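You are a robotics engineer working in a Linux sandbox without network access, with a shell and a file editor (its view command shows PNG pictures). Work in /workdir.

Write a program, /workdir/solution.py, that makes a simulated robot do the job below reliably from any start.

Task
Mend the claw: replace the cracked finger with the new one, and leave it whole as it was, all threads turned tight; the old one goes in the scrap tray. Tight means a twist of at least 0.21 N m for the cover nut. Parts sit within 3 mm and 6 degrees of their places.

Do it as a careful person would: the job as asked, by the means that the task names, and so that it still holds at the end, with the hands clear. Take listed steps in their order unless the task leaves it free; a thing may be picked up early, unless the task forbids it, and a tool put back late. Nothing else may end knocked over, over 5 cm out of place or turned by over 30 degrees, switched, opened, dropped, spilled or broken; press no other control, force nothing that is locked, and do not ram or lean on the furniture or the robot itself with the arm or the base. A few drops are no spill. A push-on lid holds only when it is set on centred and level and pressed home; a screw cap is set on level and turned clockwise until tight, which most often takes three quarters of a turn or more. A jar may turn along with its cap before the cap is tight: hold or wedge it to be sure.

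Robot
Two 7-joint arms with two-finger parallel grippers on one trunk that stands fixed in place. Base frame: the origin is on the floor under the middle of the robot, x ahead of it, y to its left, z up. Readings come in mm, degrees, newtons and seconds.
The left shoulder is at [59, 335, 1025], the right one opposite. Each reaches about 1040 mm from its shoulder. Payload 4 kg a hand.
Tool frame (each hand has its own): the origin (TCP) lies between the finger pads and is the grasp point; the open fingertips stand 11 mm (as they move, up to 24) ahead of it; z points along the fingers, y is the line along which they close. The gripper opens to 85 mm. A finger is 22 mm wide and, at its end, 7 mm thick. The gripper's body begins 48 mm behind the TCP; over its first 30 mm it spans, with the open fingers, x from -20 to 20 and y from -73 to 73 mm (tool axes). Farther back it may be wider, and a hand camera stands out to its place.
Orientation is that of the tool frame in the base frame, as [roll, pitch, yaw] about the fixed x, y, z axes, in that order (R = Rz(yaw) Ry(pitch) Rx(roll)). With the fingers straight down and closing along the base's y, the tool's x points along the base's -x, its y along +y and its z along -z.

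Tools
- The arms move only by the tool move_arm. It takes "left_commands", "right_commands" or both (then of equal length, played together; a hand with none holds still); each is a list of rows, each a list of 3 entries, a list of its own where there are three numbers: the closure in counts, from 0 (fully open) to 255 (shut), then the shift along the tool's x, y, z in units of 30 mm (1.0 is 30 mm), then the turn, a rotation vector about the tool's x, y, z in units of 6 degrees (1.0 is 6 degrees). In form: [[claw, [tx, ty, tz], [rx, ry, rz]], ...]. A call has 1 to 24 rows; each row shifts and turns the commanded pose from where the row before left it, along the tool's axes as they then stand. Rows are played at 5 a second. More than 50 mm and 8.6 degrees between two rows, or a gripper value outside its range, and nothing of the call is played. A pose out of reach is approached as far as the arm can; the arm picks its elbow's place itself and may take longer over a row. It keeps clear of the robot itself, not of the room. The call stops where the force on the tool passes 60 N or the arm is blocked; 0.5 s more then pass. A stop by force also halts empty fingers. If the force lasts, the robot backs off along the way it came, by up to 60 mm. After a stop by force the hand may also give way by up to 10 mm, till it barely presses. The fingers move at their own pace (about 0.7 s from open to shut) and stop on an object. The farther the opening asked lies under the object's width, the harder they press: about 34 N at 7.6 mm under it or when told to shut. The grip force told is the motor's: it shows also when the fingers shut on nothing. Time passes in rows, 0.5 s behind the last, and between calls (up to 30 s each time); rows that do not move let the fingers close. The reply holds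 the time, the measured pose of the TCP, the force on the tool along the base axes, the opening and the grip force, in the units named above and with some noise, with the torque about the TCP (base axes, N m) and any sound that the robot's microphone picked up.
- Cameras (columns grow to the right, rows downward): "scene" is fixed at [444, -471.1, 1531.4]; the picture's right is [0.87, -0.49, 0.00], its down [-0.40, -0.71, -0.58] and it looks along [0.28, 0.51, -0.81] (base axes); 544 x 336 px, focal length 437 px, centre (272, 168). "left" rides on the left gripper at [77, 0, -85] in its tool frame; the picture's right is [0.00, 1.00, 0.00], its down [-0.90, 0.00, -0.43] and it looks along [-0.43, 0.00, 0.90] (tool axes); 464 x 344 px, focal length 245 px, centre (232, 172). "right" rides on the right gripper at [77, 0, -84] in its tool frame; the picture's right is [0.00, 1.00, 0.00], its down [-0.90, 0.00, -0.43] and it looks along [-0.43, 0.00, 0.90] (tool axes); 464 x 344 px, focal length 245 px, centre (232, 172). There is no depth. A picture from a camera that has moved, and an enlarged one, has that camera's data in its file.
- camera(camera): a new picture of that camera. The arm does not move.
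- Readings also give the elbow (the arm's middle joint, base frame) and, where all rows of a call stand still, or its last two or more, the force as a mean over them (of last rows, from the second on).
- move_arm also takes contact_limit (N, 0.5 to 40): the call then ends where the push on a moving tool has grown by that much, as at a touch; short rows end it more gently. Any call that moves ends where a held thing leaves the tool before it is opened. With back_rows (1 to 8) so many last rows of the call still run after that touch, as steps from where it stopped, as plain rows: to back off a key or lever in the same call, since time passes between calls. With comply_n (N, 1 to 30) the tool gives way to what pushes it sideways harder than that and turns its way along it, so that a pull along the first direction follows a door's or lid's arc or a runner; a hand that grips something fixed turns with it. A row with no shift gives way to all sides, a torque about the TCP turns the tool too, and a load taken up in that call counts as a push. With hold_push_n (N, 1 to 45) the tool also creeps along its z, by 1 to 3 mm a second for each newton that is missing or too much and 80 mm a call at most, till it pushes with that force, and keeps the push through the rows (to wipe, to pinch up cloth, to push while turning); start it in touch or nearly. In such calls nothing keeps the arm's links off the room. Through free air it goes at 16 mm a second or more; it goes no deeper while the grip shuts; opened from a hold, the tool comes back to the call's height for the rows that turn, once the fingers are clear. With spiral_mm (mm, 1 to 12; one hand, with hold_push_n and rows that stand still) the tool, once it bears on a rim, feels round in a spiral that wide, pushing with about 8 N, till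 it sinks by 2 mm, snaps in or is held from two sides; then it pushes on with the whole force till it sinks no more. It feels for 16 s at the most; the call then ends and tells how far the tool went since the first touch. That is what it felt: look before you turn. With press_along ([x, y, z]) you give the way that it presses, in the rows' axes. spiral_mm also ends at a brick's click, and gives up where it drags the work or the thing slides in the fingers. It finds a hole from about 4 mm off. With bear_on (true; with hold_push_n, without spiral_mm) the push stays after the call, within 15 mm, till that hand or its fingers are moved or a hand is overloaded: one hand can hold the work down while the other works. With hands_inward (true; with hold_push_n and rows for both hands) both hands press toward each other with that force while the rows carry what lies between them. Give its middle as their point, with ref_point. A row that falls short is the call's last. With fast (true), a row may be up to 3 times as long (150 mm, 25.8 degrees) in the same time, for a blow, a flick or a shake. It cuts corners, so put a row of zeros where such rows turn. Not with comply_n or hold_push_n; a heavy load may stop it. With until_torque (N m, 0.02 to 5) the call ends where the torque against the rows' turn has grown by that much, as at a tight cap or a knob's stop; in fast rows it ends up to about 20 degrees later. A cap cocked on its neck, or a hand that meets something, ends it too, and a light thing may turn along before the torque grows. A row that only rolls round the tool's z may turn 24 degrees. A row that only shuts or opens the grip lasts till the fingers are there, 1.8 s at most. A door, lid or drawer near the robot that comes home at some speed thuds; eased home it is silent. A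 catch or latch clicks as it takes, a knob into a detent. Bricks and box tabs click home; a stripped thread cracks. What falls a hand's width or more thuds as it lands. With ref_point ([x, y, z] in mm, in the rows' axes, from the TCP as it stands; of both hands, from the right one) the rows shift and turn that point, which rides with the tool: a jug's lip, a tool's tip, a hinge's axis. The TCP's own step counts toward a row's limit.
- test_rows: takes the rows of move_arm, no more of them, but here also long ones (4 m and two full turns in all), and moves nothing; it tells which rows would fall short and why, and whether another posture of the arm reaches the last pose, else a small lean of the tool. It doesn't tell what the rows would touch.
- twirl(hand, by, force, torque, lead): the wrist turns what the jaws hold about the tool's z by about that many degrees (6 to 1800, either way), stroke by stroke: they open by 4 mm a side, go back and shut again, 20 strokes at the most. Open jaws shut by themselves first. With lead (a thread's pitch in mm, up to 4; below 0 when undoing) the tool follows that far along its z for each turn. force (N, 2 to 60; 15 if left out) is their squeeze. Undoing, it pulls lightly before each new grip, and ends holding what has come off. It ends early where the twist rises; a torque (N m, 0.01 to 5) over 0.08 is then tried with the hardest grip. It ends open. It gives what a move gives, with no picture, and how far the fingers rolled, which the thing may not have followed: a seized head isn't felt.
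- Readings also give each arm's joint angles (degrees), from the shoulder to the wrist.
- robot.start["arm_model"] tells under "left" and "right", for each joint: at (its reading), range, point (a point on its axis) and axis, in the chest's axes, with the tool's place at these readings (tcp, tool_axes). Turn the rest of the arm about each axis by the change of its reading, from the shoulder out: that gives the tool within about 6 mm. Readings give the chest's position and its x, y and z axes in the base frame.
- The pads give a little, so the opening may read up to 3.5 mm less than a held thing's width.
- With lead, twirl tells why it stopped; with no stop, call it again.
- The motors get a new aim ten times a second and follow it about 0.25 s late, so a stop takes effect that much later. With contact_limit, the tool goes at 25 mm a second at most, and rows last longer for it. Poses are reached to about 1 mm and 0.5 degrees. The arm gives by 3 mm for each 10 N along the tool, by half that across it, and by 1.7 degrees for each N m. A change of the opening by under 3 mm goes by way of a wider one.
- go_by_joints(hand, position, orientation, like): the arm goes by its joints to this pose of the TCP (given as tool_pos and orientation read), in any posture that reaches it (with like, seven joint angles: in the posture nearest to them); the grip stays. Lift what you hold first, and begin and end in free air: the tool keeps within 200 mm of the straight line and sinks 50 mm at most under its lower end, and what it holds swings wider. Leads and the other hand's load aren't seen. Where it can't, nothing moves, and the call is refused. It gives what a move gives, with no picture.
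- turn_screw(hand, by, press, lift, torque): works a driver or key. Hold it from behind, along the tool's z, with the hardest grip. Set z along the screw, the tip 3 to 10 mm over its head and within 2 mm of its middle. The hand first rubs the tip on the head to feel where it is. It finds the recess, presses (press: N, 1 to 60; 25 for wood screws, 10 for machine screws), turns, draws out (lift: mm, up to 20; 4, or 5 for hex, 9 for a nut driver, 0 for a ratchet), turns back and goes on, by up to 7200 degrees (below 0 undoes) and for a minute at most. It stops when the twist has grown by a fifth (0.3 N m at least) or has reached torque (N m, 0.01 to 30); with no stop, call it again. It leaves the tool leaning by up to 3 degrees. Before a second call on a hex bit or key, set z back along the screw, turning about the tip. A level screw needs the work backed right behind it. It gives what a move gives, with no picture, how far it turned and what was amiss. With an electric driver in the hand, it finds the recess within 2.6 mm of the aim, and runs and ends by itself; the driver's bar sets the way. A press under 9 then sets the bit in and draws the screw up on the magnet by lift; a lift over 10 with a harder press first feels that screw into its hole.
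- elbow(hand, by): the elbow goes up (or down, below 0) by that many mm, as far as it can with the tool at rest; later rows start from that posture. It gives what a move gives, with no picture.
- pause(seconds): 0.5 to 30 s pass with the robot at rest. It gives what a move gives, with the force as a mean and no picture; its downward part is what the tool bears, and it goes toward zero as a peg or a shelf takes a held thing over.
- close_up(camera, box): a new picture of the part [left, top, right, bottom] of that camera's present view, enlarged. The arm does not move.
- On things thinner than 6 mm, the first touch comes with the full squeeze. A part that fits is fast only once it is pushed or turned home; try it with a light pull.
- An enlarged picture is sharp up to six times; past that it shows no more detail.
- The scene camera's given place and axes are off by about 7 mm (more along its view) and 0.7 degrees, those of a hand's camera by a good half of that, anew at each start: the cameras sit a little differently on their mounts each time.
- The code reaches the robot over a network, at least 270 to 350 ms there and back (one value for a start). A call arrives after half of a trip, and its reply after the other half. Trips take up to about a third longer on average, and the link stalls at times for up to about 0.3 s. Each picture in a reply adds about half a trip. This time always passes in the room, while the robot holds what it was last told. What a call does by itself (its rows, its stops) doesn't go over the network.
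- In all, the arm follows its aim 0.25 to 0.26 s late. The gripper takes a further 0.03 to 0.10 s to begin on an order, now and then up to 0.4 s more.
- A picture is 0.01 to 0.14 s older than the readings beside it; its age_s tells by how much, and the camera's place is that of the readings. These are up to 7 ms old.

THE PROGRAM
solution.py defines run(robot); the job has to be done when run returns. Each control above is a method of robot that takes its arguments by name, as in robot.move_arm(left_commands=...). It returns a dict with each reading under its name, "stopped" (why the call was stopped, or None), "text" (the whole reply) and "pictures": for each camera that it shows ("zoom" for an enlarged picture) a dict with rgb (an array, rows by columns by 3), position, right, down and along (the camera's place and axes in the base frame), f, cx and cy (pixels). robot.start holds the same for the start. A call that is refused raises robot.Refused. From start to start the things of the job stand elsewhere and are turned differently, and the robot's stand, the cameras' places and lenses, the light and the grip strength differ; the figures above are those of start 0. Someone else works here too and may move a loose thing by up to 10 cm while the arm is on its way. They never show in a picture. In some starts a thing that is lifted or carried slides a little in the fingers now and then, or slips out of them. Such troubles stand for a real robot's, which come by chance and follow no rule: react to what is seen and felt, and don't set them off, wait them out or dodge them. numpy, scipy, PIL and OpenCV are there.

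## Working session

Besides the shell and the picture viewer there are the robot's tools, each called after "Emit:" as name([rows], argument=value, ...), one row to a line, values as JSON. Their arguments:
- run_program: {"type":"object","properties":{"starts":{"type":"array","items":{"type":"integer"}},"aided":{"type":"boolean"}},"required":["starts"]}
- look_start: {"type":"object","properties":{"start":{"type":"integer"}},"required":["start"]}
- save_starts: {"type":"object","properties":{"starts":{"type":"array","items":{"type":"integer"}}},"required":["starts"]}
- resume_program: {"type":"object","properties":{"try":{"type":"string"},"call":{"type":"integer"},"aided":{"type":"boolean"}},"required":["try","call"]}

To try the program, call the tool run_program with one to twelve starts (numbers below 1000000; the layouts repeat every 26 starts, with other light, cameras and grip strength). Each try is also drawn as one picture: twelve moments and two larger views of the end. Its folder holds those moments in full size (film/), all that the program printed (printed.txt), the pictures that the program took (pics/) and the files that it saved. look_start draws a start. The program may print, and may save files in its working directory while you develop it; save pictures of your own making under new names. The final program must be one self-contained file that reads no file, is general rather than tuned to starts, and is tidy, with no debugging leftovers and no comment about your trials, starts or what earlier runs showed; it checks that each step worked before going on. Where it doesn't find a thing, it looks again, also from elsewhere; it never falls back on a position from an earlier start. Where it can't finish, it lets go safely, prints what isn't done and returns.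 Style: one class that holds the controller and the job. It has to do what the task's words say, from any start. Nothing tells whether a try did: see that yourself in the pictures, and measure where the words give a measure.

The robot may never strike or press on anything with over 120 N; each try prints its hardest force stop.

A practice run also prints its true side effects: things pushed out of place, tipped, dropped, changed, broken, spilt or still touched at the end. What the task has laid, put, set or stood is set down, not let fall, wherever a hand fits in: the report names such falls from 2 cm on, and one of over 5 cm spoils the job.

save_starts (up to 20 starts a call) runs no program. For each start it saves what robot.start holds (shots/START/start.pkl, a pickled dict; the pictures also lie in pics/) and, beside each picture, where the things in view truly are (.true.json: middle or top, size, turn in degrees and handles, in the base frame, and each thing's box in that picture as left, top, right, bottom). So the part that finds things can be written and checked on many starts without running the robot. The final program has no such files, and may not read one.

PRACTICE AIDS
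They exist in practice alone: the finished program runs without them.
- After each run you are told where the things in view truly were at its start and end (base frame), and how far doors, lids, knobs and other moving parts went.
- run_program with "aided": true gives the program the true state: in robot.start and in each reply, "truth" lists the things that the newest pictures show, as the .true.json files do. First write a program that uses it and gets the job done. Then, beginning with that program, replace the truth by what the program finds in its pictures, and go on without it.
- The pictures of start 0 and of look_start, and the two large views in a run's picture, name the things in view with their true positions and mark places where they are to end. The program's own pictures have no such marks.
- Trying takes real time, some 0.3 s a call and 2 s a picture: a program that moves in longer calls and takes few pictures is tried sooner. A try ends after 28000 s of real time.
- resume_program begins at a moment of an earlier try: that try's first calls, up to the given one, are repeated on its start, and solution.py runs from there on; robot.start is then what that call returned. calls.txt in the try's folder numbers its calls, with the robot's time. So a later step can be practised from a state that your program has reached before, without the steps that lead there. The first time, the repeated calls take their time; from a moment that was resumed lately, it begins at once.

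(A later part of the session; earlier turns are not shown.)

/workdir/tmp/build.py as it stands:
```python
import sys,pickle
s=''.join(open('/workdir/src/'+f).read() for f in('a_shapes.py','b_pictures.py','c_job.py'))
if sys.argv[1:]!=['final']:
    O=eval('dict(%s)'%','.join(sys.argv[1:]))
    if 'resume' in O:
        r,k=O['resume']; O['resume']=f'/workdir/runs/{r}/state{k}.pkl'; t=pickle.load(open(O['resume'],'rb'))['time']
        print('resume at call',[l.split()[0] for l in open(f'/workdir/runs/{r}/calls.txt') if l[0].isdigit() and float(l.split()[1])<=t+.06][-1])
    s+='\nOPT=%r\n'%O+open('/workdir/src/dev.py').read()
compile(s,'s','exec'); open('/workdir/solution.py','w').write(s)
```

```bash
cd /workdir && sed -n 1,470p src/c_job.py
```

```text
# ---------------------------------------------------------------- the job

TABLE_HEIGHTS = np.arange(640, 861, 30.0)
CRUISE = TOP_Z + 10
LEANS = (-25, 55)
STROKE = 315.0
TIGHT = 0.33
TOUCH = 4.0


def make_part(name, body, seat, post, pinch, width, yaws, attitudes=(0,), mounted=True):
    """A loose part. The jaws take it at pinch, where it is width thick, with the camera toward
    one of the yaws. post is the height of the post that it goes over, and attitudes are the
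    tilts at which it can come to rest."""
    return SimpleNamespace(name=name, body=body, seat=pose_of(*seat), entry=post - seat[2],
                           pinch=pinch, width=width, yaws=yaws, round=body is NUT or body is COLLAR,
                           attitudes=[pose_of(ry=tilt) for tilt in attitudes], owner=None,
                           pose=pose_of(*seat) if mounted else None, sure=mounted)


class ClawMender:
    """Drives the robot and does the job. A step that goes wrong raises RuntimeError."""

    def __init__(self, robot):
        self.robot, self.readings = robot, robot.start
        self.mounts = {name: self.describe_camera(name) for name in ("scene", "left", "right")}
        self.hands = [self.describe_hand(name) for name in ("left", "right")]
        self.hand = self.hands[0]
        self.held = self.hold = self.bare = None
        self.nuts = [make_part("nut", NUT, (*at, NUT_Z), STUD_TOP, (0, 0, 9), 27, (0,), (0, 50, 90, 180))
                     for at in STUDS]
        self.cover = make_part("cover", COVER, (0, 0, COVER_Z), STUD_TOP, (22, 0, 13), 12, (90, -90))
        self.collar = make_part("collar", COLLAR, (*AXLES[0], COLLAR_Z), AXLE_TOP, (0, 0, 9), 18,
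                                (90, -90), (0, 90))
        finger = (*AXLES[0], PLATE_Z), AXLE_TOP, (-50, 6.9, 8), 14, (3,)
        self.old = make_part("cracked finger", OLD_FINGER, *finger)
        self.new = make_part("new finger", NEW_FINGER, *finger, mounted=False)
        self.blue = make_part("blue finger", BLUE_FINGER, (*AXLES[1], PLATE_Z), AXLE_TOP,
                              (-50, -6.9, 8), 14, (-3,))
        self.tray = SimpleNamespace(name="tray", body=TRAY, attitudes=[np.eye(4)], round=False,
                                    pose=None, sure=False)
        self.things = [*self.nuts, self.cover, self.collar, self.old, self.new, self.blue, self.tray]

    # ------------------------------------------------------------ the robot

    def describe_camera(self, name):
        mount = SimpleNamespace(error=np.eye(4), tint=None)
        view = make_view(self.readings["pictures"][name], mount)
        mount.place = view.camera if name == "scene" else inv(self.tool(name)) @ view.camera
        mount.f, mount.centre, mount.size = view.f, view.centre, np.array(view.rgb.shape[1::-1])
        return mount

    def describe_hand(self, name):
        model = self.readings["arm_model"][name]
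        points = np.array([*model["point"][1::2], model["tcp"]]) @ np.array(self.readings["chest axes"])
        upper, fore, wrist = norm(np.diff(points, axis=0), axis=1)
        shoulder, tool = points[0] + self.readings["chest position"], self.tool(name)
        outward = bearing(tool[:3, 3] - shoulder)
        home = downward(*(shoulder + 350 * heading(outward) + (0, 0, 30)), outward)
        return SimpleNamespace(name=name, shoulder=shoulder, span=upper + fore - 6, wrist=wrist,
                               sense=np.sign(np.dot(model["axis"][-1], model["tool_axes"][2])),
                               home=home, aim=tool, closure=0, claw=None)

    def call(self, control, **arguments):
        reply = getattr(self.robot, control)(**arguments)
        if "left_tool_pos" in reply:
            self.readings = reply
        return reply

    def read(self, reading, name=None):
        return np.array(self.readings[f"{name or self.hand.name}_{reading}"], float)

    def tool(self, name=None):
        pose = pose_of(*self.read("tool_pos", name))
        pose[:3, :3] = Rotation.from_euler("xyz", self.read("orientation", name), degrees=True).as_matrix()
        return pose

    def azimuth(self, point):
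        return bearing(point - self.hand.shoulder)

    def wrist_turn(self, tool):
        """About how far the wrist is turned from the middle of its range."""
        return wrap(yaw_of(tool) - self.azimuth(tool[:3, 3]))

    def spare_reach(self, tool, hand=None):
        hand = hand or self.hand
        return hand.span - norm(moved(tool, (0, 0, -hand.wrist)) - hand.shoulder)

    def within_reach(self, tool, about):
        """The tool pose, leaning outward about a point as far as the arm's length demands."""
        lean = heading(self.azimuth(about) - 90)
        for _ in range(45):
            if self.spare_reach(tool) < 0:
                tool = turned(tool, *lean, about=about)
        return tool

    def path(self, start, end, pace=40.0, turn=8.0):
        """Poses from start to end that keep the wrist within its range."""
        ends = []
        for pose in (start, end):
            yaw = self.azimuth(pose[:3, 3]) + self.wrist_turn(pose)
            ends.append(np.r_[pose[:3, 3], step_of(pose @ inv(downward(0, 0, 0, yaw)))[3:], yaw])
        change = ends[1] - ends[0]
        count = np.ceil(max(norm(change[:3]) / pace, (norm(change[3:6]) + abs(change[6])) / turn, 1))
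        return [pose_of(*at[:6]) @ downward(0, 0, 0, at[6]) for at in np.linspace(*ends, int(count) + 1)]

    def rows(self, steps):
        return {f"{self.hand.name}_commands": [
            [self.hand.closure, (step[:3] / 30).tolist(), (step[3:] / 6).tolist()] for step in steps]}

    def play(self, steps, **options):
        """Moves the working hand by these steps. Tells whether it was stopped on the way."""
        hand, stopped = self.hand, None
        for batch in np.array_split(np.array(steps, float), np.ceil(len(steps) / 24)):
            stopped = self.call("move_arm", **self.rows(batch), **options)["stopped"]
            for step in batch:
                hand.aim = hand.aim @ pose_of(*step)
            if stopped:
                break
        error = step_of(inv(hand.aim) @ self.tool())
        hand.aim = hand.aim @ pose_of(*error * np.where(np.abs(error) > 2, 1, 0.35))
        if "hold_push_n" in options or stopped and "contact_limit" not in options:
            hand.aim = self.tool()
        part = self.held
        if part:
            part.pose = inv(hand.claw) @ self.tool() @ self.hold
            if "left the tool" in (stopped or "") or self.read("gripper_width") < part.width - 5:
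                self.held, part.sure = None, False
                raise RuntimeError(f"the {part.name} slipped out of the fingers")
        if stopped and not options:
            raise RuntimeError(f"a move was {stopped}")
        return bool(stopped)

    def move(self, target, pace=40.0, **options):
        return self.play(steps_along(self.path(self.hand.aim, target, pace)), **options)

    def feel_to(self, target, pace=5.0, limit=TOUCH):
        """Moves until a touch. Tells how far short of the target's height the tool ended."""
        self.move(target, pace, contact_limit=limit)
        return abs(self.tool()[2, 3] - target[2, 3])

    def roll(self, angle, lead=0.0, **options):
        count = int(abs(angle) / 23) + 1
        return self.play([(0, 0, lead * angle / 360 / count, 0, 0, angle / count)] * count, **options)

    def jaws(self, width):
        self.hand.closure = counts(width)
        self.play([np.zeros(6)])

    def let_go(self):
        self.held = None
        self.jaws(self.read("gripper_width") + 11)

    def cruising(self, tool):
        """The tool pose, raised until the fingers and their load pass over the claw."""
        points = np.vstack([gripper_cloud(self.read("gripper_width")), [(0, 0, tip_depth(0))]])
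        if self.held:
            points = np.vstack([points, moved(self.hold, self.held.body.points)])
        return raised(tool, max(0, self.hand.claw[2, 3] + CRUISE - moved(tool, points)[:, 2].min()))

    def rise(self):
        target = self.cruising(self.hand.aim)
        if target[2, 3] > self.hand.aim[2, 3] + 3:
            self.move(target, 25)

    def travel(self, target, width=None):
        """Goes over everything on the table to the target, or to cruising height above it."""
        self.rise()
        if width is not None:
            self.hand.closure = counts(width)
        target = self.cruising(target)
        self.move(target)
        miss = step_of(inv(target) @ self.tool())
        if norm(miss[:3]) > 12 or norm(miss[3:]) > 5:
            raise RuntimeError("the arm did not get where it was sent")

    def use(self, hand):
        if hand is not self.hand:
            self.go_home()
            self.hand = hand

    def go_home(self):
        hand = self.hand
        if hand.claw is not None:
            self.rise()
        self.move(turned(hand.home, rz=np.clip(self.wrist_turn(hand.aim), -90, 90)))

    def nearest_hand(self, point):
        """The hand that best reaches a point given in the claw's frame."""
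        ready = [hand for hand in self.hands if hand.claw is not None]
        return min(ready, key=lambda hand: norm(moved(hand.claw, point) - hand.shoulder))

    def hand_for(self, point, favourite):
        """The favourite hand if it can work upright over the point, or else the nearest one."""
        above = downward(*moved(favourite.claw, (*point[:2], CRUISE + 30)))
        return favourite if self.spare_reach(above, favourite) > 0 else self.nearest_hand(point)

    # ------------------------------------------------------------ looking

    def look(self, point=None, radius=0.0, camera=None):
        """A view from the working hand or a named camera; with a point, a close-up round it."""
        camera = camera or self.hand.name
        mount = self.mounts[camera]
        gripper = () if camera == "scene" else (self.tool(camera), self.read("gripper_width", camera))
        if point is None:
            return make_view(self.call("camera", camera=camera)["pictures"][camera], mount, *gripper)
        place = moved(inv((gripper[0] if gripper else np.eye(4)) @ mount.place @ mount.error), point)
        half = mount.size * np.clip(radius * mount.f / max(place[2], 1) / mount.size[1], 0.07, 0.5)
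        middle = np.clip(pixels_of(mount, place), half, mount.size - half)
        frame = np.round(np.r_[middle - half, middle + half]).astype(int).tolist()
        return make_view(self.call("close_up", camera=camera, box=frame)["pictures"]["zoom"], mount, *gripper)

    def hover(self, point, height, yaw):
        """Brings the open hand over a point, so that its camera sees it."""
        yaw = self.azimuth(point) + np.clip(wrap(yaw - self.azimuth(point)), -150, 150)
        self.travel(self.within_reach(self.cruising(raised(downward(*point, yaw), height)), point), 85)

    def sight_claw(self, camera):
        """The claw's rough pose, if this camera shows it."""
        wide = self.look(camera=camera)
        level = TABLE_HEIGHTS.mean()
        sized = [(abs(np.log(area / 1800 / scale_at(wide, on_plane(wide, pixel, level)) ** 2)), pixel)
                 for pixel, area in patches_of(wide, "blue")]
        for _, pixel in sorted((patch for patch in sized if patch[0] < 1.6), key=lambda patch: patch[0])[:3]:
            point = on_plane(wide, pixel, level)
            view = self.look(point, 150, camera)
            seeds = [pose_of(*on_plane(wide, pixel, z + 35), rz=yaw) @ pose_of(55, 24, -35)
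                     for z in TABLE_HEIGHTS for yaw in range(0, 360, 8)]
            pose, score = search([view], WHOLE_CLAW, seeds, (30, 30, 30, 0, 0, 20), 12)
            if score > 0.3:
                return pose
        return None

    def find_claw(self):
        """Looks with the fixed camera first, then with each hand in several directions."""
        claw = self.sight_claw("scene")
        for swing, self.hand in product((0, -35, 35), self.hands):
            if claw is None:
                self.move(turned(self.hand.home, rz=swing) @ pose_of(40, 0, -20, ry=45))
                claw = self.sight_claw(self.hand.name)
                self.go_home()
        if claw is None:
            raise RuntimeError("the claw was not found")
        return claw

    def height_at(self, point):
        """How high the claw is at a point of its own frame, felt with the shut fingers."""
        place = moved(self.hand.claw, point)
        touch = raised(downward(*place, self.azimuth(place)), tip_depth(0))
        touch = turned(touch, rz=np.clip(self.wrist_turn(self.hand.aim), -120, 120))
        self.travel(raised(touch, 15), 0)
        if not self.move(raised(touch, -15), 4, contact_limit=TOUCH):
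            raise RuntimeError("the fingers did not meet the claw")
        height = self.tool()[2, 3] - tip_depth(0) - self.hand.claw[2, 3]
        self.rise()
        return height

    def measure_claw(self):
        """Fixes the claw's pose as the working hand finds it, and the error of that hand's camera,
        from views from several sides and one touch. Notes where the table is bare."""
        hand, views, wides = self.hand, [], []
        mount = self.mounts[hand.name]
        mount.tint = None
        yaw = bearing(hand.claw[:3, 0])
        for turn in (90, -90):
            self.hover(moved(hand.claw, (-20, 0, 0)), 240, yaw + turn)
            wides.append(self.look())
            views.append(self.look(moved(hand.claw, WHOLE_CLAW.middle), 120))
        rough = [search([view], WHOLE_CLAW, [hand.claw], (30, 30, 30, 0, 0, 10), 16)[0] for view in views]
        hand.claw = rough[0] @ pose_of(*step_of(inv(rough[0]) @ rough[1]) / 2)
        offsets = [view.camera[:3, :3].T @ (hand.claw - pose)[:3, 3] for view, pose in zip(views, rough)]
        mount.error = pose_of(*np.mean(offsets, 0)) @ mount.error
        hand.claw = refine(views, WHOLE_CLAW, hand.claw, (20, 20, 20, 0, 0, 10), (), (3, 2, 1.5, 1, 0.7), mount)
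        stud = min(STUDS, key=lambda at: norm(moved(hand.claw, (*at, 0)) - hand.shoulder))
        hand.claw = raised(hand.claw, self.height_at((*stud, TOP_Z)) - TOP_Z)
        for x, y, turn in ((-10, -20, -90), (-45, 0, 0), (-10, 20, 90)):
            self.hover(moved(hand.claw, (x, y, 0)), 140, yaw + turn)
            views.append(self.look(moved(hand.claw, WHOLE_CLAW.middle), 85))
        hand.claw = refine(views, WHOLE_CLAW, hand.claw, (20, 20, 0, 0, 0, 10), (),
                           (3, 2, 1.5, 1, 0.7, 0.5, 0.4), mount)
        if min(rate([view], WHOLE_CLAW, hand.claw[None], 0.7, ())[0] for view in views) < 0.3:
            raise RuntimeError("the views of the claw do not agree")
        self.bare = bare_table(wides, hand.claw) | (False if self.bare is None else self.bare)

    def others(self, thing, frame=np.eye(4)):
        """Every other known thing as (body, pose), in the claw's frame or carried into another."""
        return [(FRAME, frame)] + [(other.body, frame @ other.pose) for other in self.things
                                   if other is not thing and other.pose is not None]

    def confirm(self, thing, slack=3.0):
        """Checks in a close-up that the thing is where it is taken to be, and refines that."""
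        claw = self.hand.claw
        pose = claw @ thing.pose
        view = self.look(moved(pose, thing.body.middle), thing.body.radius + 12)
        freedom = (slack, slack, 0, 0, 0, 0 if thing.round else slack)
        found, score = search([view], thing.body, [pose], freedom, slack, self.others(thing, claw))
        thing.sure = score > 0.3 and norm((found - pose)[:3, 3]) < 3 * slack
        if thing.sure:
            thing.pose = inv(claw) @ found
        return thing.sure

    def without_twins(self, view, thing):
        colour = thing.body.layers[0].colour
        known = self.others(thing, self.hand.claw)
        known.append((COLLAR, self.hand.claw @ pose_of(*AXLES[1], COLLAR_Z)))
        return blanked(view, [(body, pose) for body, pose in known if body.layers[0].colour == colour])

    def sightings(self, thing, view):
        """Poses at which a wide view may show the thing, the likeliest first."""
        view, body, claw = self.without_twins(view, thing), thing.body, self.hand.claw
        extent = np.ptp(bulk_of(body.layers[0]), axis=0)
        found = []
        for pixel, area in patches_of(view, body.layers[0].colour):
            point = on_plane(view, pixel, claw[2, 3] + 10)
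            share = area / scale_at(view, point) ** 2 / (extent[0] * extent[1])
            if 0.08 < share < 3 and norm(point - claw[:3, 3]) < 550 and len(found) < 5:
                seeds = seeds_at(view, body, [pixel], thing.attitudes, [claw[2, 3]], 800)
                found.append(search([view], body, seeds, (20, 20, 5, 0, 0, 20), 1 + body.radius / 12))
        return [pose for pose, score in sorted(found, key=lambda item: -item[1]) if score > 0.2]

    def examine(self, thing, guess):
        """Finds out from two sides how the thing lies, if it is about where it was sighted."""
        body, point = thing.body, moved(guess, thing.body.middle)
        point = moved(inv(self.hand.claw), point)
        self.use(self.nearest_hand(point))
        claw, views = self.hand.claw, []
        point = moved(claw, point)
        side = np.copysign(50, self.wrist_turn(self.hand.aim))
        for turn in (side, -side):
            self.hover(point, 100 + body.radius, self.azimuth(point) + turn)
            views.append(self.without_twins(self.look(point, body.radius + 35), thing))
        pixels = [pixel for pixel, _ in patches_of(views[0], body.layers[0].colour, 150)[:3]]
        seeds = [guess]
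        if pixels:
            floors = claw[2, 3] + np.array([0, 0, 0, 10, PLATE_Z, 32, COLLAR_Z, 50, NUT_Z, 69])
            seeds += list(seeds_at(views[0], body, pixels, thing.attitudes, floors))
        others, spin = self.others(thing, claw), 0 if thing.round else 15
        pose, score = search(views, body, seeds, (15, 15, 15, 10, 10, spin), 1 + body.radius / 15, others)
        if score < 0.33:
            return False
        if body is COLLAR and pose[2, 2] < 0:
            pose = pose @ pose_of(z=16, rx=180)
        if pose[2, 2] > 0 and tilt_of(pose) < (15 if thing.round else 4) and pose[2, 3] < claw[2, 3] + 2.5:
            flat = pose_of(*pose[:2, 3], claw[2, 3], rz=bearing(pose[:3, 0]))
            pose = search(views, body, [flat], (3, 3, 0, 0, 0, spin), 2, others)[0]
        thing.pose, thing.sure = inv(claw) @ pose, True
        return True

    def hunt(self, thing):
        """Looks for a thing, first where it was last and then all round the claw."""
        stations = [(0, 0), (0, 200), (0, -200), (-100, 80), (100, -80), (0, 380), (-60, -380)]
        if thing.pose is not None:
            stations = [moved(thing.pose, thing.body.middle)[:2]] * 2 + stations
        for i, (x, y) in enumerate(stations):
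            self.use(self.nearest_hand((x, y, 0)) if norm((x, y)) > 100 else self.hand)
            point = moved(self.hand.claw, (x, y, 0))
            side = np.copysign(90, self.wrist_turn(self.hand.aim))
            self.hover(point, 230, self.azimuth(point) + (-side if i else side))
            if any(self.examine(thing, guess) for guess in self.sightings(thing, self.look())[:2]):
                return
        raise RuntimeError(f"the {thing.name} was not found")

    # ------------------------------------------------------------ planning

    @staticmethod
    def on_post(part):
        offset = inv(part.seat) @ part.pose
        return norm(offset[:2, 3]) < 3.5 and offset[2, 2] > 0.96 and -4 < offset[2, 3] < part.entry - 2

    def in_tray(self, part):
        points = moved(inv(self.tray.pose) @ part.pose, part.body.points)
        return bool((np.abs(points) < (118, 53, 30)).all())

    @staticmethod
    def release_lean(part, hold):
        """The tool's lean that sets a held part most nearly upright, and the tilt that remains."""
        period = 180 if part.body is COLLAR else 360
        needed = wrap(bearing((-hold[2, 2], hold[0, 2])) - np.mean(LEANS), period) + np.mean(LEANS)
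        lean = np.clip(needed, *LEANS)
        return lean, abs(needed - lean)

    def can_reach(self, tool):
        if abs(self.wrist_turn(tool)) > 158 or self.spare_reach(self.cruising(tool)) < -3:
            return False
        if tilt_of(tool) < 1:
            return True
        steps = steps_along(self.path(self.hand.aim, tool, 150, 30))
        return "would fall short" not in self.call("test_rows", **self.rows(steps))["text"]

    def choose_grip(self, part):
        """The best tool pose for taking the part as it lies, clear of everything around it."""
        claw = self.hand.claw
        pose = claw @ part.pose
        centre, reach_in = moved(pose, part.pinch), tip_depth(part.width)
        proper = [bearing(pose[:3, :3] @ heading(yaw + 90)) - 90 for yaw in part.yaws]
        if self.on_post(part):
            yaws = [bearing(claw[:3, 0]) + yaw for yaw in part.yaws] if part.round else proper
            return min((raised(downward(*centre, yaw), reach_in - 5) for yaw in yaws),
                       key=lambda tool: abs(self.wrist_turn(tool)))
        if not part.round:
            yaws = [(yaw, 0) for yaw in proper] + [(yaw + 180, 25) for yaw in proper]
        elif tilt_of(pose) < 20:
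            yaws = [(yaw, 0) for yaw in range(0, 360, 15)]
        else:
            yaws = [(bearing(pose[:3, 2]) + turn, 0) for turn in (0, 180, 15, -15, 165, -165)]
        heights = relief(self.others(part))
        near, around, strange = widened(heights, 2), widened(heights, 10), ~self.bare & (heights == 0)
        cloud = np.vstack([gripper_cloud(part.width + 12), gripper_cloud(part.width)[:120]])
        options = []
        for (yaw, cost), pitch, roll, depth in product(yaws, (0, -12, -25, 12, 25, 40), (0, 12, -12, 24, -24),
                                                       (5, 2, -1)):
            tool = downward(*centre, yaw) @ pose_of(ry=pitch) @ pose_of(rx=roll) @ pose_of(z=depth - reach_in)
            hold, points = inv(tool) @ pose, moved(inv(claw) @ tool, cloud)
            cells, z = cells_of(points), points[:, 2]
            cost += (0.3 * abs(pitch) + 0.3 * abs(roll) + 60 * abs(hold[1, 2]) + 2 * (5 - depth)
                     + self.release_lean(part, hold)[1] + 0.02 * abs(self.wrist_turn(tool))
                     + 40 * np.clip((near[cells] + 1.5 - z).max(), 0, 5)
                     + 0.05 * (z < around[cells]).sum() + 10 * strange[cells][z < 150].mean())
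            options.append((cost, tool))
        for _, tool in sorted(options, key=lambda option: option[0]):
            if self.can_reach(tool):
                return tool
        raise RuntimeError(f"the {part.name} lies out of reach")

    def choose_place(self, part):
        """A tool pose that stands the held part on a bare piece of the table."""
        claw, hand = self.hand.claw, self.hand
        heights = relief(self.others(part))
        room = ndimage.distance_transform_edt(self.bare & (heights == 0)) * MAP_PITCH
        around = widened(heights, 12)
        lean = self.release_lean(part, self.hold)[0]
        load = moved(self.hold, part.body.points[::8])
        cloud = np.vstack([load, gripper_cloud(part.width + 14)[::3]])
        spots = MAP[::5, ::5][room[::5, ::5] > 15]
        places, here = moved(claw, spots), moved(part.pose, part.pinch)
        far = np.max([norm((places - arm.shoulder)[:, :2], axis=1) for arm in (hand, part.owner)], 0)
        burden = 0.1 * norm((spots - here)[:, :2], axis=1) + 0.25 * np.maximum(far - 630, 0)
        options = []
        for turn in range(-135, 136, 15):
            tool = downward(0, 0, 0, self.azimuth(claw[:3, 3]) + turn) @ pose_of(ry=lean)
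            tool = raised(tool, -moved(tool @ self.hold, part.body.points)[:, 2].min())
            points = moved(tool, cloud) @ claw[:3, :3]
            cells = cells_of(spots[:, None] + points)
            clear = room[cells][:, points[:, 2] < 40].min(1)
            costs = (burden - 2 * np.minimum(clear, 35) + 100 * (around[cells] > points[:, 2] + 1).any(1)
                     + 0.05 * abs(turn - self.wrist_turn(hand.aim)) + 0.005 * abs(lean * turn))
            regrip = self.wrist_turn(downward(*claw[:3, 3], bearing((tool @ self.hold)[:3, 0])))
            costs += 100 * (len(part.yaws) == 1 and not part.round and abs(regrip) > 120)
            options += [(costs[i], pose_of(*places[i]) @ tool) for i in np.argsort(costs)[:30:6]]
        for _, tool in sorted(options, key=lambda option: option[0]):
            if self.can_reach(tool):
                return tool
        raise RuntimeError(f"there is no room to put the {part.name} down")

    # ------------------------------------------------------------ handling

    def seize(self, part):
        """Shuts the jaws and checks by their opening that they hold the part."""
        self.jaws(0)
        if abs(self.read("gripper_width") - part.width) > 3.5:
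            part.sure = False
            raise RuntimeError(f"the fingers missed the {part.name}")
        self.held, self.hold = part, inv(self.tool()) @ self.hand.claw @ part.pose

    def reach_for(self, part, grip):
        self.travel(grip, part.width + 12)
        if self.feel_to(grip) > 3:
            part.sure = False
            raise RuntimeError(f"something is in the way of the {part.name}")
```

```bash
cd /workdir && sed -n 471,900p src/c_job.py; cat src/dev.py
```

```text
    def pick(self, part):
        """Takes the part up. Tells whether it is held squarely, as fitting it requires."""
        if not part.sure:
            self.hunt(part)
        owner, point = part.owner, moved(part.pose, part.pinch)
        self.use(self.hand_for(point, owner))
        grip = self.choose_grip(part)
        self.hover(moved(self.hand.claw, point), 75, yaw_of(grip))
        if not self.confirm(part):
            raise RuntimeError(f"the {part.name} is not where it was")
        grip = self.choose_grip(part)
        self.reach_for(part, grip)
        self.seize(part)
        square = tilt_of(grip) < 1 and part.pose[2, 2] > 0.9999
        if square and not self.confirm(part):
            self.let_go()
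            raise RuntimeError(f"the {part.name} is not held as it should be")
        self.hold = inv(self.tool()) @ self.hand.claw @ part.pose
        if self.feel_to(raised(self.hand.aim, part.entry + 6 if self.on_post(part) else 10), limit=12) > 4:
            self.let_go()
            part.sure = False
            raise RuntimeError(f"the {part.name} is stuck")
        return square and self.hand is owner and (part.round or len(part.yaws) > 1 or self.hold[0, 0] > 0)

    def set_down(self, part, place):
        """Lowers the held part until it bears on what is under it, and lets it go."""
        self.travel(place)
        if not 2 < self.feel_to(raised(place, -12)) < 24:
            under = relief([(part.body, part.pose)])
            self.bare &= widened(under, 10) == 0
            raise RuntimeError(f"the place for the {part.name} is not free")
        self.let_go()
        part.sure = part.pose[2, 2] > 0.999 and abs(part.pose[2, 3]) < 6
        if part.sure:
            part.pose = pose_of(*part.pose[:2, 3], rz=bearing(part.pose[:3, 0]))
        self.rise()

    def slide_on(self, part):
        """Lowers the held part over its post, feeling for the hole and for the teeth if need be."""
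        seat = self.hand.claw @ part.seat
        goal = seat @ inv(self.hold)
        if part.round:
            yaw = min((bearing(seat[:3, 0]) + yaw for yaw in part.yaws),
                      key=lambda yaw: abs(wrap(yaw - self.azimuth(seat[:3, 3]))))
            goal = turned(goal, rz=yaw - yaw_of(goal), about=seat[:3, 3])
        rest = THREAD_LENGTH if part.body is NUT else 0.0
        self.travel(goal)
        self.move(raised(goal, part.entry + 6))
        for attempt in range(6):
            self.feel_to(at_height(self.hand.aim if attempt else goal, goal[2, 3] - 4), 3)
            gap = self.tool()[2, 3] - goal[2, 3]
            if gap < rest + 3:
                return
            if gap > part.entry - 3:
                self.play([np.zeros(6)] * 2, hold_push_n=TOUCH, spiral_mm=3 + attempt)
            else:
                self.hand.aim = self.tool()
                self.move(pose_of(*0.2 * self.read("contact_force")[:2]) @ self.hand.aim)
        raise RuntimeError(f"the {part.name} does not go on")

    def straighten(self, finger):
        """Turns a finger on its axle back to its place, should it have been pushed aside."""
        claw = self.hand.claw
        for _ in range(3):
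            self.hover(moved(claw, (-60, 0, 0)), 125, bearing(claw[:3, 0]))
            view = self.look(moved(claw @ finger.seat, finger.body.middle), 75)
            angles = np.arange(-40, 40.1, 0.5)
            poses = np.array([claw @ finger.seat @ pose_of(rz=angle) for angle in angles])
            scores = rate([view], finger.body, poses, 1.0)
            if scores.max() < 0.12:
                break
            finger.pose = inv(claw) @ poses[scores.argmax()]
            if abs(angles[scores.argmax()]) < 2.5:
                return
            self.reach_for(finger, self.choose_grip(finger))
            self.seize(finger)
            self.move(claw @ finger.seat @ inv(self.hold), 3, contact_limit=15)
            self.let_go()
        finger.sure = False
        raise RuntimeError(f"the {finger.name} is not in its place")

    def grip_nut(self, nut, lift, side):
        """Takes a nut that stands lift mm above its seat, with the wrist at one end of its range."""
        nut.pose = raised(nut.seat, lift)
        centre = moved(self.hand.claw @ nut.pose, nut.pinch)
        grip = raised(downward(*centre, self.azimuth(centre) + side * STROKE / 2), tip_depth(nut.width) - 5)
        if norm((grip - self.hand.aim)[:3, 3]) > 10:
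            self.reach_for(nut, grip)
        else:
            self.roll(self.wrist_turn(self.hand.aim) - side * STROKE / 2)
            self.move(grip)
        self.seize(nut)

    def comes_off(self):
        """Pulls lightly at the held nut."""
        return self.feel_to(raised(self.hand.aim, 10), 3, 5) < 3

    def unscrew(self, nut):
        for stroke in range(14):
            self.grip_nut(nut, min(stroke * STROKE / 360 * THREAD_PITCH, THREAD_LENGTH), -1)
            self.roll(-STROKE, THREAD_PITCH)
            if stroke >= 5 and self.comes_off():
                return
            self.let_go()
        raise RuntimeError("the nut does not come off")

    def twist(self):
        """The mean twist with which the held nut resists being tightened."""
        readings = [self.read("torque")[2]]
        while len(readings) < 4 and np.mean(readings) > TIGHT - 0.05:
            self.call("pause", seconds=0.5)
            readings.append(self.read("torque")[2])
        return np.mean(readings)

    def screw_down(self, nut):
        for stroke in range(16):
            self.grip_nut(nut, max(THREAD_LENGTH - stroke * STROKE / 360 * THREAD_PITCH, 0), 1)
            if self.roll(STROKE, THREAD_PITCH, until_torque=0.16):
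                for _ in range(min(20, int((self.wrist_turn(self.hand.aim) + STROKE / 2) / 4))):
                    self.roll(4)
                    if self.twist() > TIGHT:
                        self.let_go()
                        return
            self.let_go()
        raise RuntimeError("the nut does not get tight")

    # ------------------------------------------------------------ the steps

    def survey(self):
        for self.hand in self.hands:
            self.roll(-self.hand.sense * self.read("joint angles")[-1] / 2)
            self.go_home()
        claw = self.find_claw()
        points = [moved(claw, (*at, 0)) for at in ((0, 150), (0, -150))]
        for hand in self.hands:
            if any(hand is min(self.hands, key=lambda arm: norm(at - arm.shoulder)) for at in points):
                self.use(hand)
                hand.claw = claw
                self.measure_claw()
        self.hunt(self.tray)
        self.hunt(self.new)
        for part in self.things[:-1]:
            part.owner = self.nearest_hand(moved(part.seat, part.pinch))
        for part in (self.cover, self.collar, self.new):
            part.owner = self.hand_for(moved(part.seat, part.pinch), self.nearest_hand(self.new.pose[:3, 3]))
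        self.old.owner = self.nearest_hand(self.tray.pose[:3, 3])

    def take_off(self, part):
        if not part.sure:
            self.hunt(part)
        if part.body is NUT and self.on_post(part):
            self.use(part.owner)
            self.unscrew(part)
        else:
            self.pick(part)
        self.set_down(part, self.choose_place(part))

    def scrap(self, finger):
        self.pick(finger)
        if self.hand is not finger.owner:
            self.set_down(finger, self.choose_place(finger))
            self.pick(finger)
        tray = self.hand.claw @ self.tray.pose
        options = []
        for x, y, turn in product(range(-45, 46, 15), (-15, 0, 15), (0, 180)):
            pose = tray @ pose_of(x, y, 4, rz=turn) @ pose_of(*-finger.body.middle[:2])
            tool = pose @ inv(self.hold)
            options.append((np.hypot(x, y) + 10 * max(0, 10 - self.spare_reach(self.cruising(tool)))
                            + abs(self.wrist_turn(tool)), tool))
        self.set_down(finger, min(options, key=lambda option: option[0])[1])
        finger.pose = raised(finger.pose, 4)
        self.hover(tray[:3, 3], 200, yaw_of(self.hand.aim))
        if not (self.confirm(self.tray) and self.confirm(finger) and self.in_tray(finger)):
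            raise RuntimeError("the cracked finger is not in the tray")

    def put_on(self, part):
        if not part.sure:
            self.hunt(part)
        if not (part.body is NUT and self.on_post(part)):
            for _ in range(5):
                if self.pick(part):
                    break
                self.set_down(part, self.choose_place(part))
            else:
                raise RuntimeError(f"the {part.name} cannot be taken squarely")
            self.slide_on(part)
            self.let_go()
        if part.body is NUT:
            self.use(part.owner)
            self.screw_down(part)
        part.pose = part.seat
        if part is self.new:
            self.straighten(part)
        elif part is self.collar:
            self.hover(moved(self.hand.claw @ part.seat, part.pinch), 75, yaw_of(self.hand.aim))
            self.confirm(part)
        else:
            part.sure = abs(self.height_at((*moved(part.seat, part.pinch)[:2], TOP_Z)) - TOP_Z) < 1.5
        if not part.sure:
            raise RuntimeError(f"the {part.name} does not sit right")

    def make_safe(self):
        """Stands a held part on the table, or else opens the jaws a little, and lifts the hand."""
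        if self.held and self.held.body is NUT and self.on_post(self.held):
            self.let_go()
        if self.held:
            self.rise()
            self.set_down(self.held, self.choose_place(self.held))
        elif self.hand.closure == counts(0):
            self.let_go()
        if self.hand.claw is not None:
            self.rise()

    def attempt(self, step, *arguments, tries=6):
        """Does a step, and after a setback makes things safe and does it again."""
        for number in range(tries):
            try:
                if number:
                    self.make_safe()
                step(*arguments)
                return True
            except (RuntimeError, self.robot.Refused) as setback:
                print(f"Setback: {setback}.")
        return False

    def mend(self):
        first, second = self.nuts
        steps = [("find the claw, the tray and the new finger", self.survey),
                 ("take the first nut off", self.take_off, first),
                 ("take the second nut off", self.take_off, second),
                 ("take the cover off", self.take_off, self.cover),
                 ("take the collar off", self.take_off, self.collar),
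                 ("put the cracked finger in the tray", self.scrap, self.old),
                 ("fit the new finger", self.put_on, self.new),
                 ("check the blue finger", self.straighten, self.blue),
                 ("put the collar back", self.put_on, self.collar),
                 ("put the cover back", self.put_on, self.cover),
                 ("tighten the second nut", self.put_on, second),
                 ("tighten the first nut", self.put_on, first)]
        while steps and self.attempt(*steps[0][1:]):
            del steps[0]
        self.attempt(self.make_safe, tries=3)
        self.attempt(self.go_home, tries=2)
        print("Not done: " + "; ".join(step[0] for step in steps) + "." if steps else "The claw is mended.")


def run(robot):
    ClawMender(robot).mend()


# ======== development only
import pickle, time, traceback, builtins, os
np.set_printoptions(precision=1, suppress=True, linewidth=200)
def print(*a):
    with open('log.txt', 'a') as f: builtins.print(*a, file=f)
def fmt(p): return '(%.1f %.1f %.1f y%.1f t%.1f)' % (*p[:3, 3], bearing(p[:3, 0]), np.degrees(np.arccos(np.clip(p[2, 2], -1, 1))))
TRUE = {'nut': 'cover nut', 'cover': 'claw cover', 'collar': 'brass collar', 'tray': 'scrap tray'}
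_search = search
def search(views, body, *a, **k):
    t = time.process_time(); r = _search(views, body, *a, **k)
    name = [n for n, v in globals().items() if v is body][0]
    c = Dev.me.hand.claw
    print('      search', name, len(views), fmt(r[0] if c is None or body is WHOLE_CLAW else inv(c) @ r[0]), 'score %.2f' % r[1], '%.1fs' % (time.process_time() - t)); return r
class Dev(ClawMender):
    def __init__(s, robot):
        Dev.me = s; s.n = 0; s.truth = {}; s.done = 0; s.skip = 0; s.rng = np.random.default_rng(int(abs(robot.start['left_tool_pos'][0] * 10)) + OPT.get('seed', 0)); s.drops = 0
        if 'resume' in OPT:
            start = robot.start; st = pickle.load(open(OPT['resume'], 'rb'))
            super().__init__(SimpleNamespace(start=pickle.load(open('/workdir/shots/0/start.pkl', 'rb'))))
            s.robot, s.readings = robot, start; s.restore(st); s.skip = st['done']; s.call('pause', seconds=0.5)
        else: super().__init__(robot)
    def state(s):
        return dict(mounts=s.mounts, hands=s.hands, hand=s.hand.name, bare=None if s.bare is None else np.packbits(s.bare), done=s.done, time=s.readings['time_s'],
                    things=[{k: (v.name if k == 'owner' and v else v) for k, v in vars(t).items() if k in ('pose', 'sure', 'owner', 'lift')} for t in s.things])
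    def restore(s, st):
        s.mounts, s.hands = st['mounts'], st['hands']; H = {h.name: h for h in s.hands}; s.hand = H[st['hand']]
        s.bare = None if st['bare'] is None else np.unpackbits(st['bare'])[:MAP[..., 0].size].reshape(MAP.shape[:2]) > 0
        for t, d in zip(s.things, st['things']):
            vars(t).update(d)
            if d.get('owner'): t.owner = H[d['owner']]
    def call(s, control, **k):
        r = super().call(control, **k); s.last = r
        for l in r['text'].split('\n'):
            if not l.startswith(('left_', 'right_', 'chest', 'time_s')) and 'joints allow' not in l and control in ('move_arm', 'pause') and 'as much as was asked' not in l: print('      !', l[:170])
        if OPT.get('verbose') and control == 'move_arm': print('        ', r['time_s'], fmt(inv(s.hand.claw if s.hand.claw is not None else np.eye(4)) @ s.tool()), s.read('contact_force'), s.read('torque')[2], s.read('gripper_width'), [x for x in k if 'comm' not in x], bool(r['stopped']))
        return r
    def look(s, point=None, radius=0.0, camera=None):
        v = super().look(point, radius, camera); s.n += 1
        p = dict(list(s.last['pictures'].values())[0]); p['rgb'] = cv2.imencode('.png', p['rgb'])[1]; cam = camera or s.hand.name
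        pickle.dump(dict(pic=p, cam=cam, tool=v.tool, width=0 if cam == 'scene' else s.read('gripper_width', cam), state=s.state(), truth=s.last.get('truth'), point=point), open('v%03d.pkl' % s.n, 'wb'))
        print('      look v%03d' % s.n, cam, 'wide' if point is None else 'zoom'); return v
    def play(s, steps, **o):
        steps = np.array(steps, float)
        if s.held and not o and len(steps) > 2 and norm(steps[:, :2].sum(0)) > 20 and s.drops < OPT.get('drops', 0) and s.rng.random() < OPT.get('p', .3) and any(n in s.held.name for n in OPT.get('only', [''])):
            k = s.rng.integers(1, len(steps) + 1); super().play(steps[:k]); s.drops += 1; print('  INJECTED DROP', s.held.name, fmt(s.held.pose))
            s.call('move_arm', **{s.hand.name + '_commands': [[counts(s.held.width + 8), [0, 0, 0], [0, 0, 0]]] * 2}); return super().play([np.zeros(6)] * 4)
        return super().play(steps, **o)
    def attempt(s, step, *a, **k):
        s.done += 1
        if s.done <= s.skip: return True
        if s.done > OPT.get('until', 99): return False
        print('== step', s.done, 't', s.readings['time_s'])
        r = super().attempt(step, *a, **k)
        pickle.dump(s.state(), open('state%d.pkl' % s.done, 'wb')); return r
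def traced(name):
    f = getattr(ClawMender, name)
    def g(s, *a, **k):
        t = time.process_time(); r = f(s, *a, **k); x = a[0] if a and hasattr(a[0], 'body') else None; c = s.hand.claw
        out = [name, s.hand.name[0], x.name if x else '', 't%.0f' % s.readings['time_s']]
        if isinstance(r, np.ndarray) and r.shape == (4, 4): out += ['->', fmt(r if c is None else inv(c) @ r), 'cpu %.1f' % (time.process_time() - t)]
        elif r is not None: out += ['->', round(float(r), 2)]
        if x and x.pose is not None and not name.startswith('choose'): out += [fmt(x.pose), 'w', s.read('gripper_width')]
        if name == 'measure_claw': out += [fmt(c), step_of(s.mounts[s.hand.name].error)]
        if name == 'slide_on': out += ['F', s.read('contact_force')]
        if x and x.pose is not None and s.last.get('truth') and not name.startswith('choose'):
            m = moved(c @ x.pose, x.body.middle); T = [t for t in s.last['truth'] if t['name'] == TRUE.get(x.name, x.name)]
            if T: t = min(T, key=lambda t: norm(t['centre'] - m)); out += ['TRUE off', t['centre'] - m, 'y', round(wrap(t['yaw'] + 90 - bearing(c[:3, 0]))), 't', t['tilt']]
        print('  ', *out); return r
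    setattr(Dev, name, g)
for n in 'find_claw measure_claw height_at confirm examine choose_grip choose_place pick set_down slide_on straighten comes_off twist screw_down check_hold'.split():
    if hasattr(ClawMender, n): traced(n)
def run(robot):
    try: Dev(robot).mend()
    except Exception: print(traceback.format_exc()[-900:])
```

```bash
cd /workdir && python tmp/build.py final && wc -l solution.py && cat tmp/vt.py tmp/ed.py tmp/lg.sh tmp/mon.py && ls runs | tail -20 && ls runs/014_start0 | head -20 && nproc
```

```text
1287 solution.py
import pickle, json, time, sys, glob, os
exec(open('/workdir/src/a_shapes.py').read()); exec(open('/workdir/src/b_pictures.py').read())
from PIL import Image
np.set_printoptions(precision=2,suppress=True,linewidth=170)
L=lambda f:pickle.load(open(f,'rb'))
def newmount(): return SimpleNamespace(error=np.eye(4),tint=None)
def tool_of(last,h):
    T=np.eye(4); T[:3,:3]=Rotation.from_euler('xyz',last[h+'_orientation'],degrees=True).as_matrix(); T[:3,3]=last[h+'_tool_pos']; return T
def load(f,h,m):
    d=L(f); v=make_view(d['pic'],m,tool_of(d['last'],h),d['last'][h+'_gripper_width']) if h!='scene' else make_view(d['pic'],m); v.truth=d['truth']; return v
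def draw(view,items,k=2,others=()):
    im=cv2.resize(np.clip(view.rgb,0,255).astype('u1'),None,fx=k,fy=k,interpolation=cv2.INTER_CUBIC)
    cs,_=cv2.findContours(cv2.resize(view.clear.astype('u1'),None,fx=k,fy=k),cv2.RETR_LIST,cv2.CHAIN_APPROX_NONE); cv2.drawContours(im,cs,-1,(255,0,255),1)
    for body,pose in items:
        ch=uncovered(view,body,pose,others)
        if len(ch)==0: continue
        p,n,s,o=(a[0] for a in edges_in_view(view,body,pose[None],ch))
        for q,oo in zip(p[s],o[s]):
            if abs(q).max()<3000: cv2.circle(im,tuple(np.round(((q+.5)*k-.5)*16).astype(int)),int(8*k),(0,255,0) if oo else (0,255,255),-1,cv2.LINE_AA,4)
    return im
def sheet(ims,cols,f='/workdir/tmp/v.png'):
    h=max(i.shape[0] for i in ims); w=max(i.shape[1] for i in ims)
    W=np.zeros((h*((len(ims)+cols-1)//cols),w*cols,3),'u1')
    for k,i in enumerate(ims): W[h*(k//cols):h*(k//cols)+i.shape[0],w*(k%cols):w*(k%cols)+i.shape[1]]=i
    Image.fromarray(W).save(f)
def true_claw(things):
    t=[t for t in things if t['name']=='claw cover'][0]; yaw=t['yaw']+90
    R=pose_of(rz=yaw); q=np.round(moved(inv(R),t['centre'])-[13,0,0])
    q[0]=round((q[0]-16)/50)*50+16; q[1]=round((q[1]-10)/50)*50+10
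    return R@pose_of(q[0],q[1],740)
exec(open('/workdir/src/c_job.py').read())
def V(run,n,mount=None):
    d=L(f'/workdir/runs/{run}/v{n:03d}.pkl'); d['pic']['rgb']=cv2.imdecode(d['pic']['rgb'],1); m=mount or d['state']['mounts'][d['cam']]
    v=make_view(d['pic'],m,d['tool'],d['width']); v.d=d; v.truth=d['truth']; v.claw=[h.claw for h in d['state']['hands'] if h.name==d['state']['hand']][0]; return v
def ctl(st):
    s=ClawMender(SimpleNamespace(start=L('/workdir/shots/0/start.pkl')))
    s.mounts, s.hands = st['mounts'], st['hands']; H = {h.name: h for h in s.hands}; s.hand = H[st['hand']]
    s.bare = None if st['bare'] is None else np.unpackbits(st['bare'])[:MAP[..., 0].size].reshape(MAP.shape[:2]) > 0
    for t, d in zip(s.things, st['things']):
        vars(t).update(d)
        if d.get('owner'): t.owner = H[d['owner']]
    return s
def edit(f,*pairs):
    f='/workdir/src/'+f; s=open(f).read()
    for a,b in zip(pairs[::2],pairs[1::2]):
        assert s.count(a)==1,(s.count(a),a); s=s.replace(a,b)
    open(f,'w').write(s)
def redo(f,name,text):
    "replace the def of this name (up to the next def/comment at the same depth)"
    import re
    f='/workdir/src/'+f; s=open(f).read()
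    m=re.search(r'^( *)def %s\(.*?\n(?=\n+ {0,%d}(def |# --|@|class |[A-Z_]+[ ,]))'%(name,4 if '\n    def %s('%name in s else 0),s+'\n\ndef ',re.S|re.M); assert m,name
    s=s[:m.start()]+text.lstrip('\n')+s[m.end():] if text else s[:m.start()]+s[m.end():].lstrip('\n')
    open(f,'w').write(s)
#!/bin/bash
# compact log: lg.sh run [from-step] [to-step]
awk -v a=${2:-1} -v b=${3:-99} '/^== step/{k=$3} k>=a&&k<=b' /workdir/runs/$1/log.txt | awk '/^      look/{v=$2;next} {print $0 (($1=="search")?" " v:"")}' | sed -e 's/^ *//; s/ t0\.0)/)/g; s/ cpu [0-9.]*//; s/ [0-9.]*s v/ v/; s/  */ /g; s/search //; s/score //; s/stopped in row [0-9]* ([a-z ]*): //; s/; the commanded.*//' | grep -v "mean force\|^twist.*-> 0\.[012]"
import sys
from PIL import Image, ImageDraw
out=sys.argv[1]; cols=int(sys.argv[2]); sc=float(sys.argv[3]); fs=sys.argv[4:]
ims=[Image.open(f).convert('RGB') for f in fs]
ims=[i.resize((int(i.width*sc),int(i.height*sc)),Image.LANCZOS) for i in ims]
w=max(i.width for i in ims);h=max(i.height for i in ims)
W=Image.new('RGB',(w*cols,h*((len(ims)+cols-1)//cols)))
for k,i in enumerate(ims):
    ImageDraw.Draw(i).text((2,2),'/'.join(fs[k].split('/')[-2:]),fill=(0,255,0))
    W.paste(i,(w*(k%cols),h*(k//cols)))
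W.save(out)
009_start10
009_start11
009_start12
009_start16
009_start18
009_start20
009_start22
009_start25
009_start3
009_start4
009_start9
010_start7
011_start7
012_start7
013_start0
013_start11
014_start0
014_start11
014_start16
014_start8
calls.txt
film
film.png
log.txt
pics
printed.txt
solution.py
state1.pkl
state10.pkl
state11.pkl
state12.pkl
state13.pkl
state14.pkl
state2.pkl
state3.pkl
state4.pkl
state5.pkl
state6.pkl
state7.pkl
state8.pkl
2
```

View /workdir/start0/pics/000_scene.png

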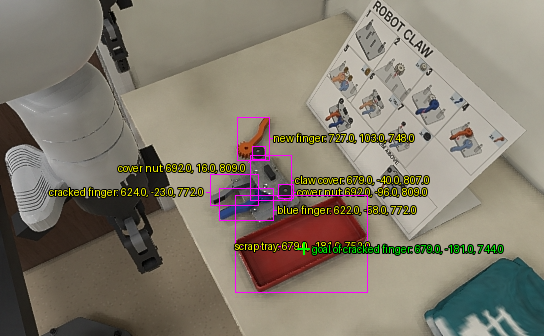

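```bash
cd /workdir && for r in 0 11 8 16; do echo "#### $r"; tmp/lg.sh 014_start$r | grep -n -B6 -A14 "Setback" | cut -c1-150; done; echo; tmp/lg.sh 014_start0 10 10 | cut -c1-200
```

```text
#### 0
#### 11
49-confirm r cracked finger t327 -> 1.0 (0.2 20.1 24.0 y-0.1) w 85.0 TRUE off [-0.7 -0.7 0.2] y 0 t 0
50-choose_grip r cracked finger t327 -> (-49.8 27.1 51.5 y2.9 t180.0)
51-OLD_FINGER 1 (0.3 20.3 24.0 y-0.6) 0.45 v021
52-confirm r cracked finger t334 -> 1.0 (0.3 20.3 24.0 y-0.6) w 14.5 TRUE off [-0.2 -0.1 0.2] y -1 t 0
53-pick r cracked finger t337 -> 1.0 (0.0 20.7 65.3 y-0.4 t0.1) w 14.5 TRUE off [-0.1 -0.4 -0.1] y 0 t 0
54-! the held thing left the tool
55:Setback: the cracked finger slipped out of the fingers.
56-OLD_FINGER 1 (24.4 -48.9 -17.7 y-6.9) 0.18 v022
57-OLD_FINGER 1 (-213.5 -45.9 -0.5 y-18.8) 0.12 v022
58-OLD_FINGER 1 (12.1 -461.1 6.4 y77.0) 0.17 v022
59-OLD_FINGER 1 (28.6 -111.2 0.8 y22.0) 0.45 v022
60-OLD_FINGER 1 (131.4 -475.2 -4.3 y89.4) 0.21 v022
61-OLD_FINGER 2 (29.1 -112.8 0.7 y22.0 t5.0) 0.50 v024
62-examine r cracked finger t353 -> 1.0 (29.1 -112.8 0.7 y22.0 t5.0) w 84.9 TRUE off [-0.4 -0.1 -0.5] y 22 t 0
63-choose_grip r cracked finger t353 -> (-20.1 -124.6 27.3 y25.0 t180.0)
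64-OLD_FINGER 1 (29.1 -112.8 0.6 y22.1 t5.0) 0.61 v025
65-confirm r cracked finger t357 -> 1.0 (29.1 -112.8 0.6 y22.1 t5.0) w 84.9 TRUE off [-0.4 -0.1 -0.5] y 22 t 0
66-choose_grip r cracked finger t357 -> (-20.1 -124.6 27.3 y25.1 t180.0)
67-pick r cracked finger t366 -> 0.0 (29.1 -112.9 11.5 y22.1 t5.0) w 14.0 TRUE off [-0.3 1. -0.4] y 22 t 0
68-set_down r cracked finger t378 (74.8 -216.2 6.3 y-0.0 t0.5) w 25.4 TRUE off [ 0.7 0.1 -1.7] y 0 t 0
69-TRAY 1 (32.5 -219.5 0.0 y0.0) 0.56 v026
#### 8
#### 16
37-choose_grip l collar t329 -> (0.0 20.0 68.5 y-90.0 t180.0)
38-COLLAR 1 (0.1 19.8 40.0 y-0.0) 0.80 v018
39-confirm l collar t332 -> 1.0 (0.1 19.8 40.0 y-0.0) w 85.2 TRUE off [-0.7 -0.1 0.3] y 0 t 0
40-choose_grip l collar t332 -> (0.1 19.8 68.5 y-90.0 t180.0)
41-COLLAR 1 (0.5 19.7 40.0 y-0.0) 0.78 v019
42-confirm l collar t339 -> 1.0 (0.5 19.7 40.0 y-0.0) w 18.1 TRUE off [ 0.1 -0.3 0.3] y 0 t 0
43:Setback: the collar slipped out of the fingers.
44-COLLAR 1 (7.1 29.0 5.4 y24.1) 0.63 v020
45-COLLAR 2 (0.2 20.4 40.0 y-39.7 t1.1) 0.74 v022
46-examine l collar t353 -> 1.0 (0.2 20.4 40.0 y-39.7 t1.1) w 85.2 TRUE off [ 0.6 -0.5 0.3] y 6 t 0
47-choose_grip l collar t353 -> (0.2 20.2 68.5 y-90.0 t180.0)
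48-COLLAR 1 (0.4 20.2 40.0 y-39.7 t1.1) 0.81 v023
49-confirm l collar t359 -> 1.0 (0.4 20.2 40.0 y-39.7 t1.1) w 85.2 TRUE off [ 0.3 -0.5 0.3] y 6 t 0
50-choose_grip l collar t359 -> (0.5 20.0 68.5 y-90.0 t180.0)
51-pick l collar t367 -> 0.0 (1.4 20.3 66.1 y-39.7 t1.1) w 18.2 TRUE off [-0.3 -0.3 0.2] y 7 t 0
52-choose_place l collar t367 -> (-110.0 100.0 27.7 y-154.4 t179.1)
53-set_down l collar t380 (-110.1 98.4 0.0 y-104.1) w 29.6 TRUE off [-0.1 0.4 0.3] y -58 t 0
54-== step 6 t 379.5
55-choose_grip l cracked finger t380 -> (-50.0 26.9 51.5 y3.0 t180.0)
56-OLD_FINGER 1 (0.1 19.7 24.0 y-0.2) 0.55 v024
57-confirm l cracked finger t384 -> 1.0 (0.1 19.7 24.0 y-0.2) w 85.2 TRUE off [-0.2 -0.6 0.3] y 0 t 0

== step 10 t 505.6
choose_grip r cover t510 -> (-81.2 -280.9 32.4 y-19.6 t180.0)
COVER 1 (-71.4 -258.9 0.0 y-109.2) 0.79 v038
confirm r cover t512 -> 1.0 (-71.4 -258.9 0.0 y-109.2) w 85.1 TRUE off [-1.1 -0.4 -0.1] y -109 t 0
choose_grip r cover t512 -> (-78.6 -279.7 32.4 y-19.2 t180.0)
COVER 1 (-63.4 -261.7 0.0 y-109.1) 0.41 v039
confirm r cover t520 -> 1.0 (-63.4 -261.7 0.0 y-109.1) w 12.0 TRUE off [-9.1 2.3 0.9] y -109 t 0
pick r cover t522 -> 1.0 (-64.0 -261.8 9.4 y-109.1) w 12.0 TRUE off [-9.5 2.4 0.5] y -109 t 0
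! the right tool went since the first touch: [-0.6, 2.5, -0.1]
! the right tool went since the first touch: [-1.0, -0.4, -0.1]
! the right tool went since the first touch: [-0.5, 6.6, -19.1]
! it sank and bears again, or is held from two sides
slide_on r cover t586 (-1.8 9.7 56.1 y0.1 t0.2) w 12.0 F [ 0.7 -0.4 1.4] TRUE off [ 0. -9.7 0.9] y 0 t 0
height_at r t593 -> 77.1
```

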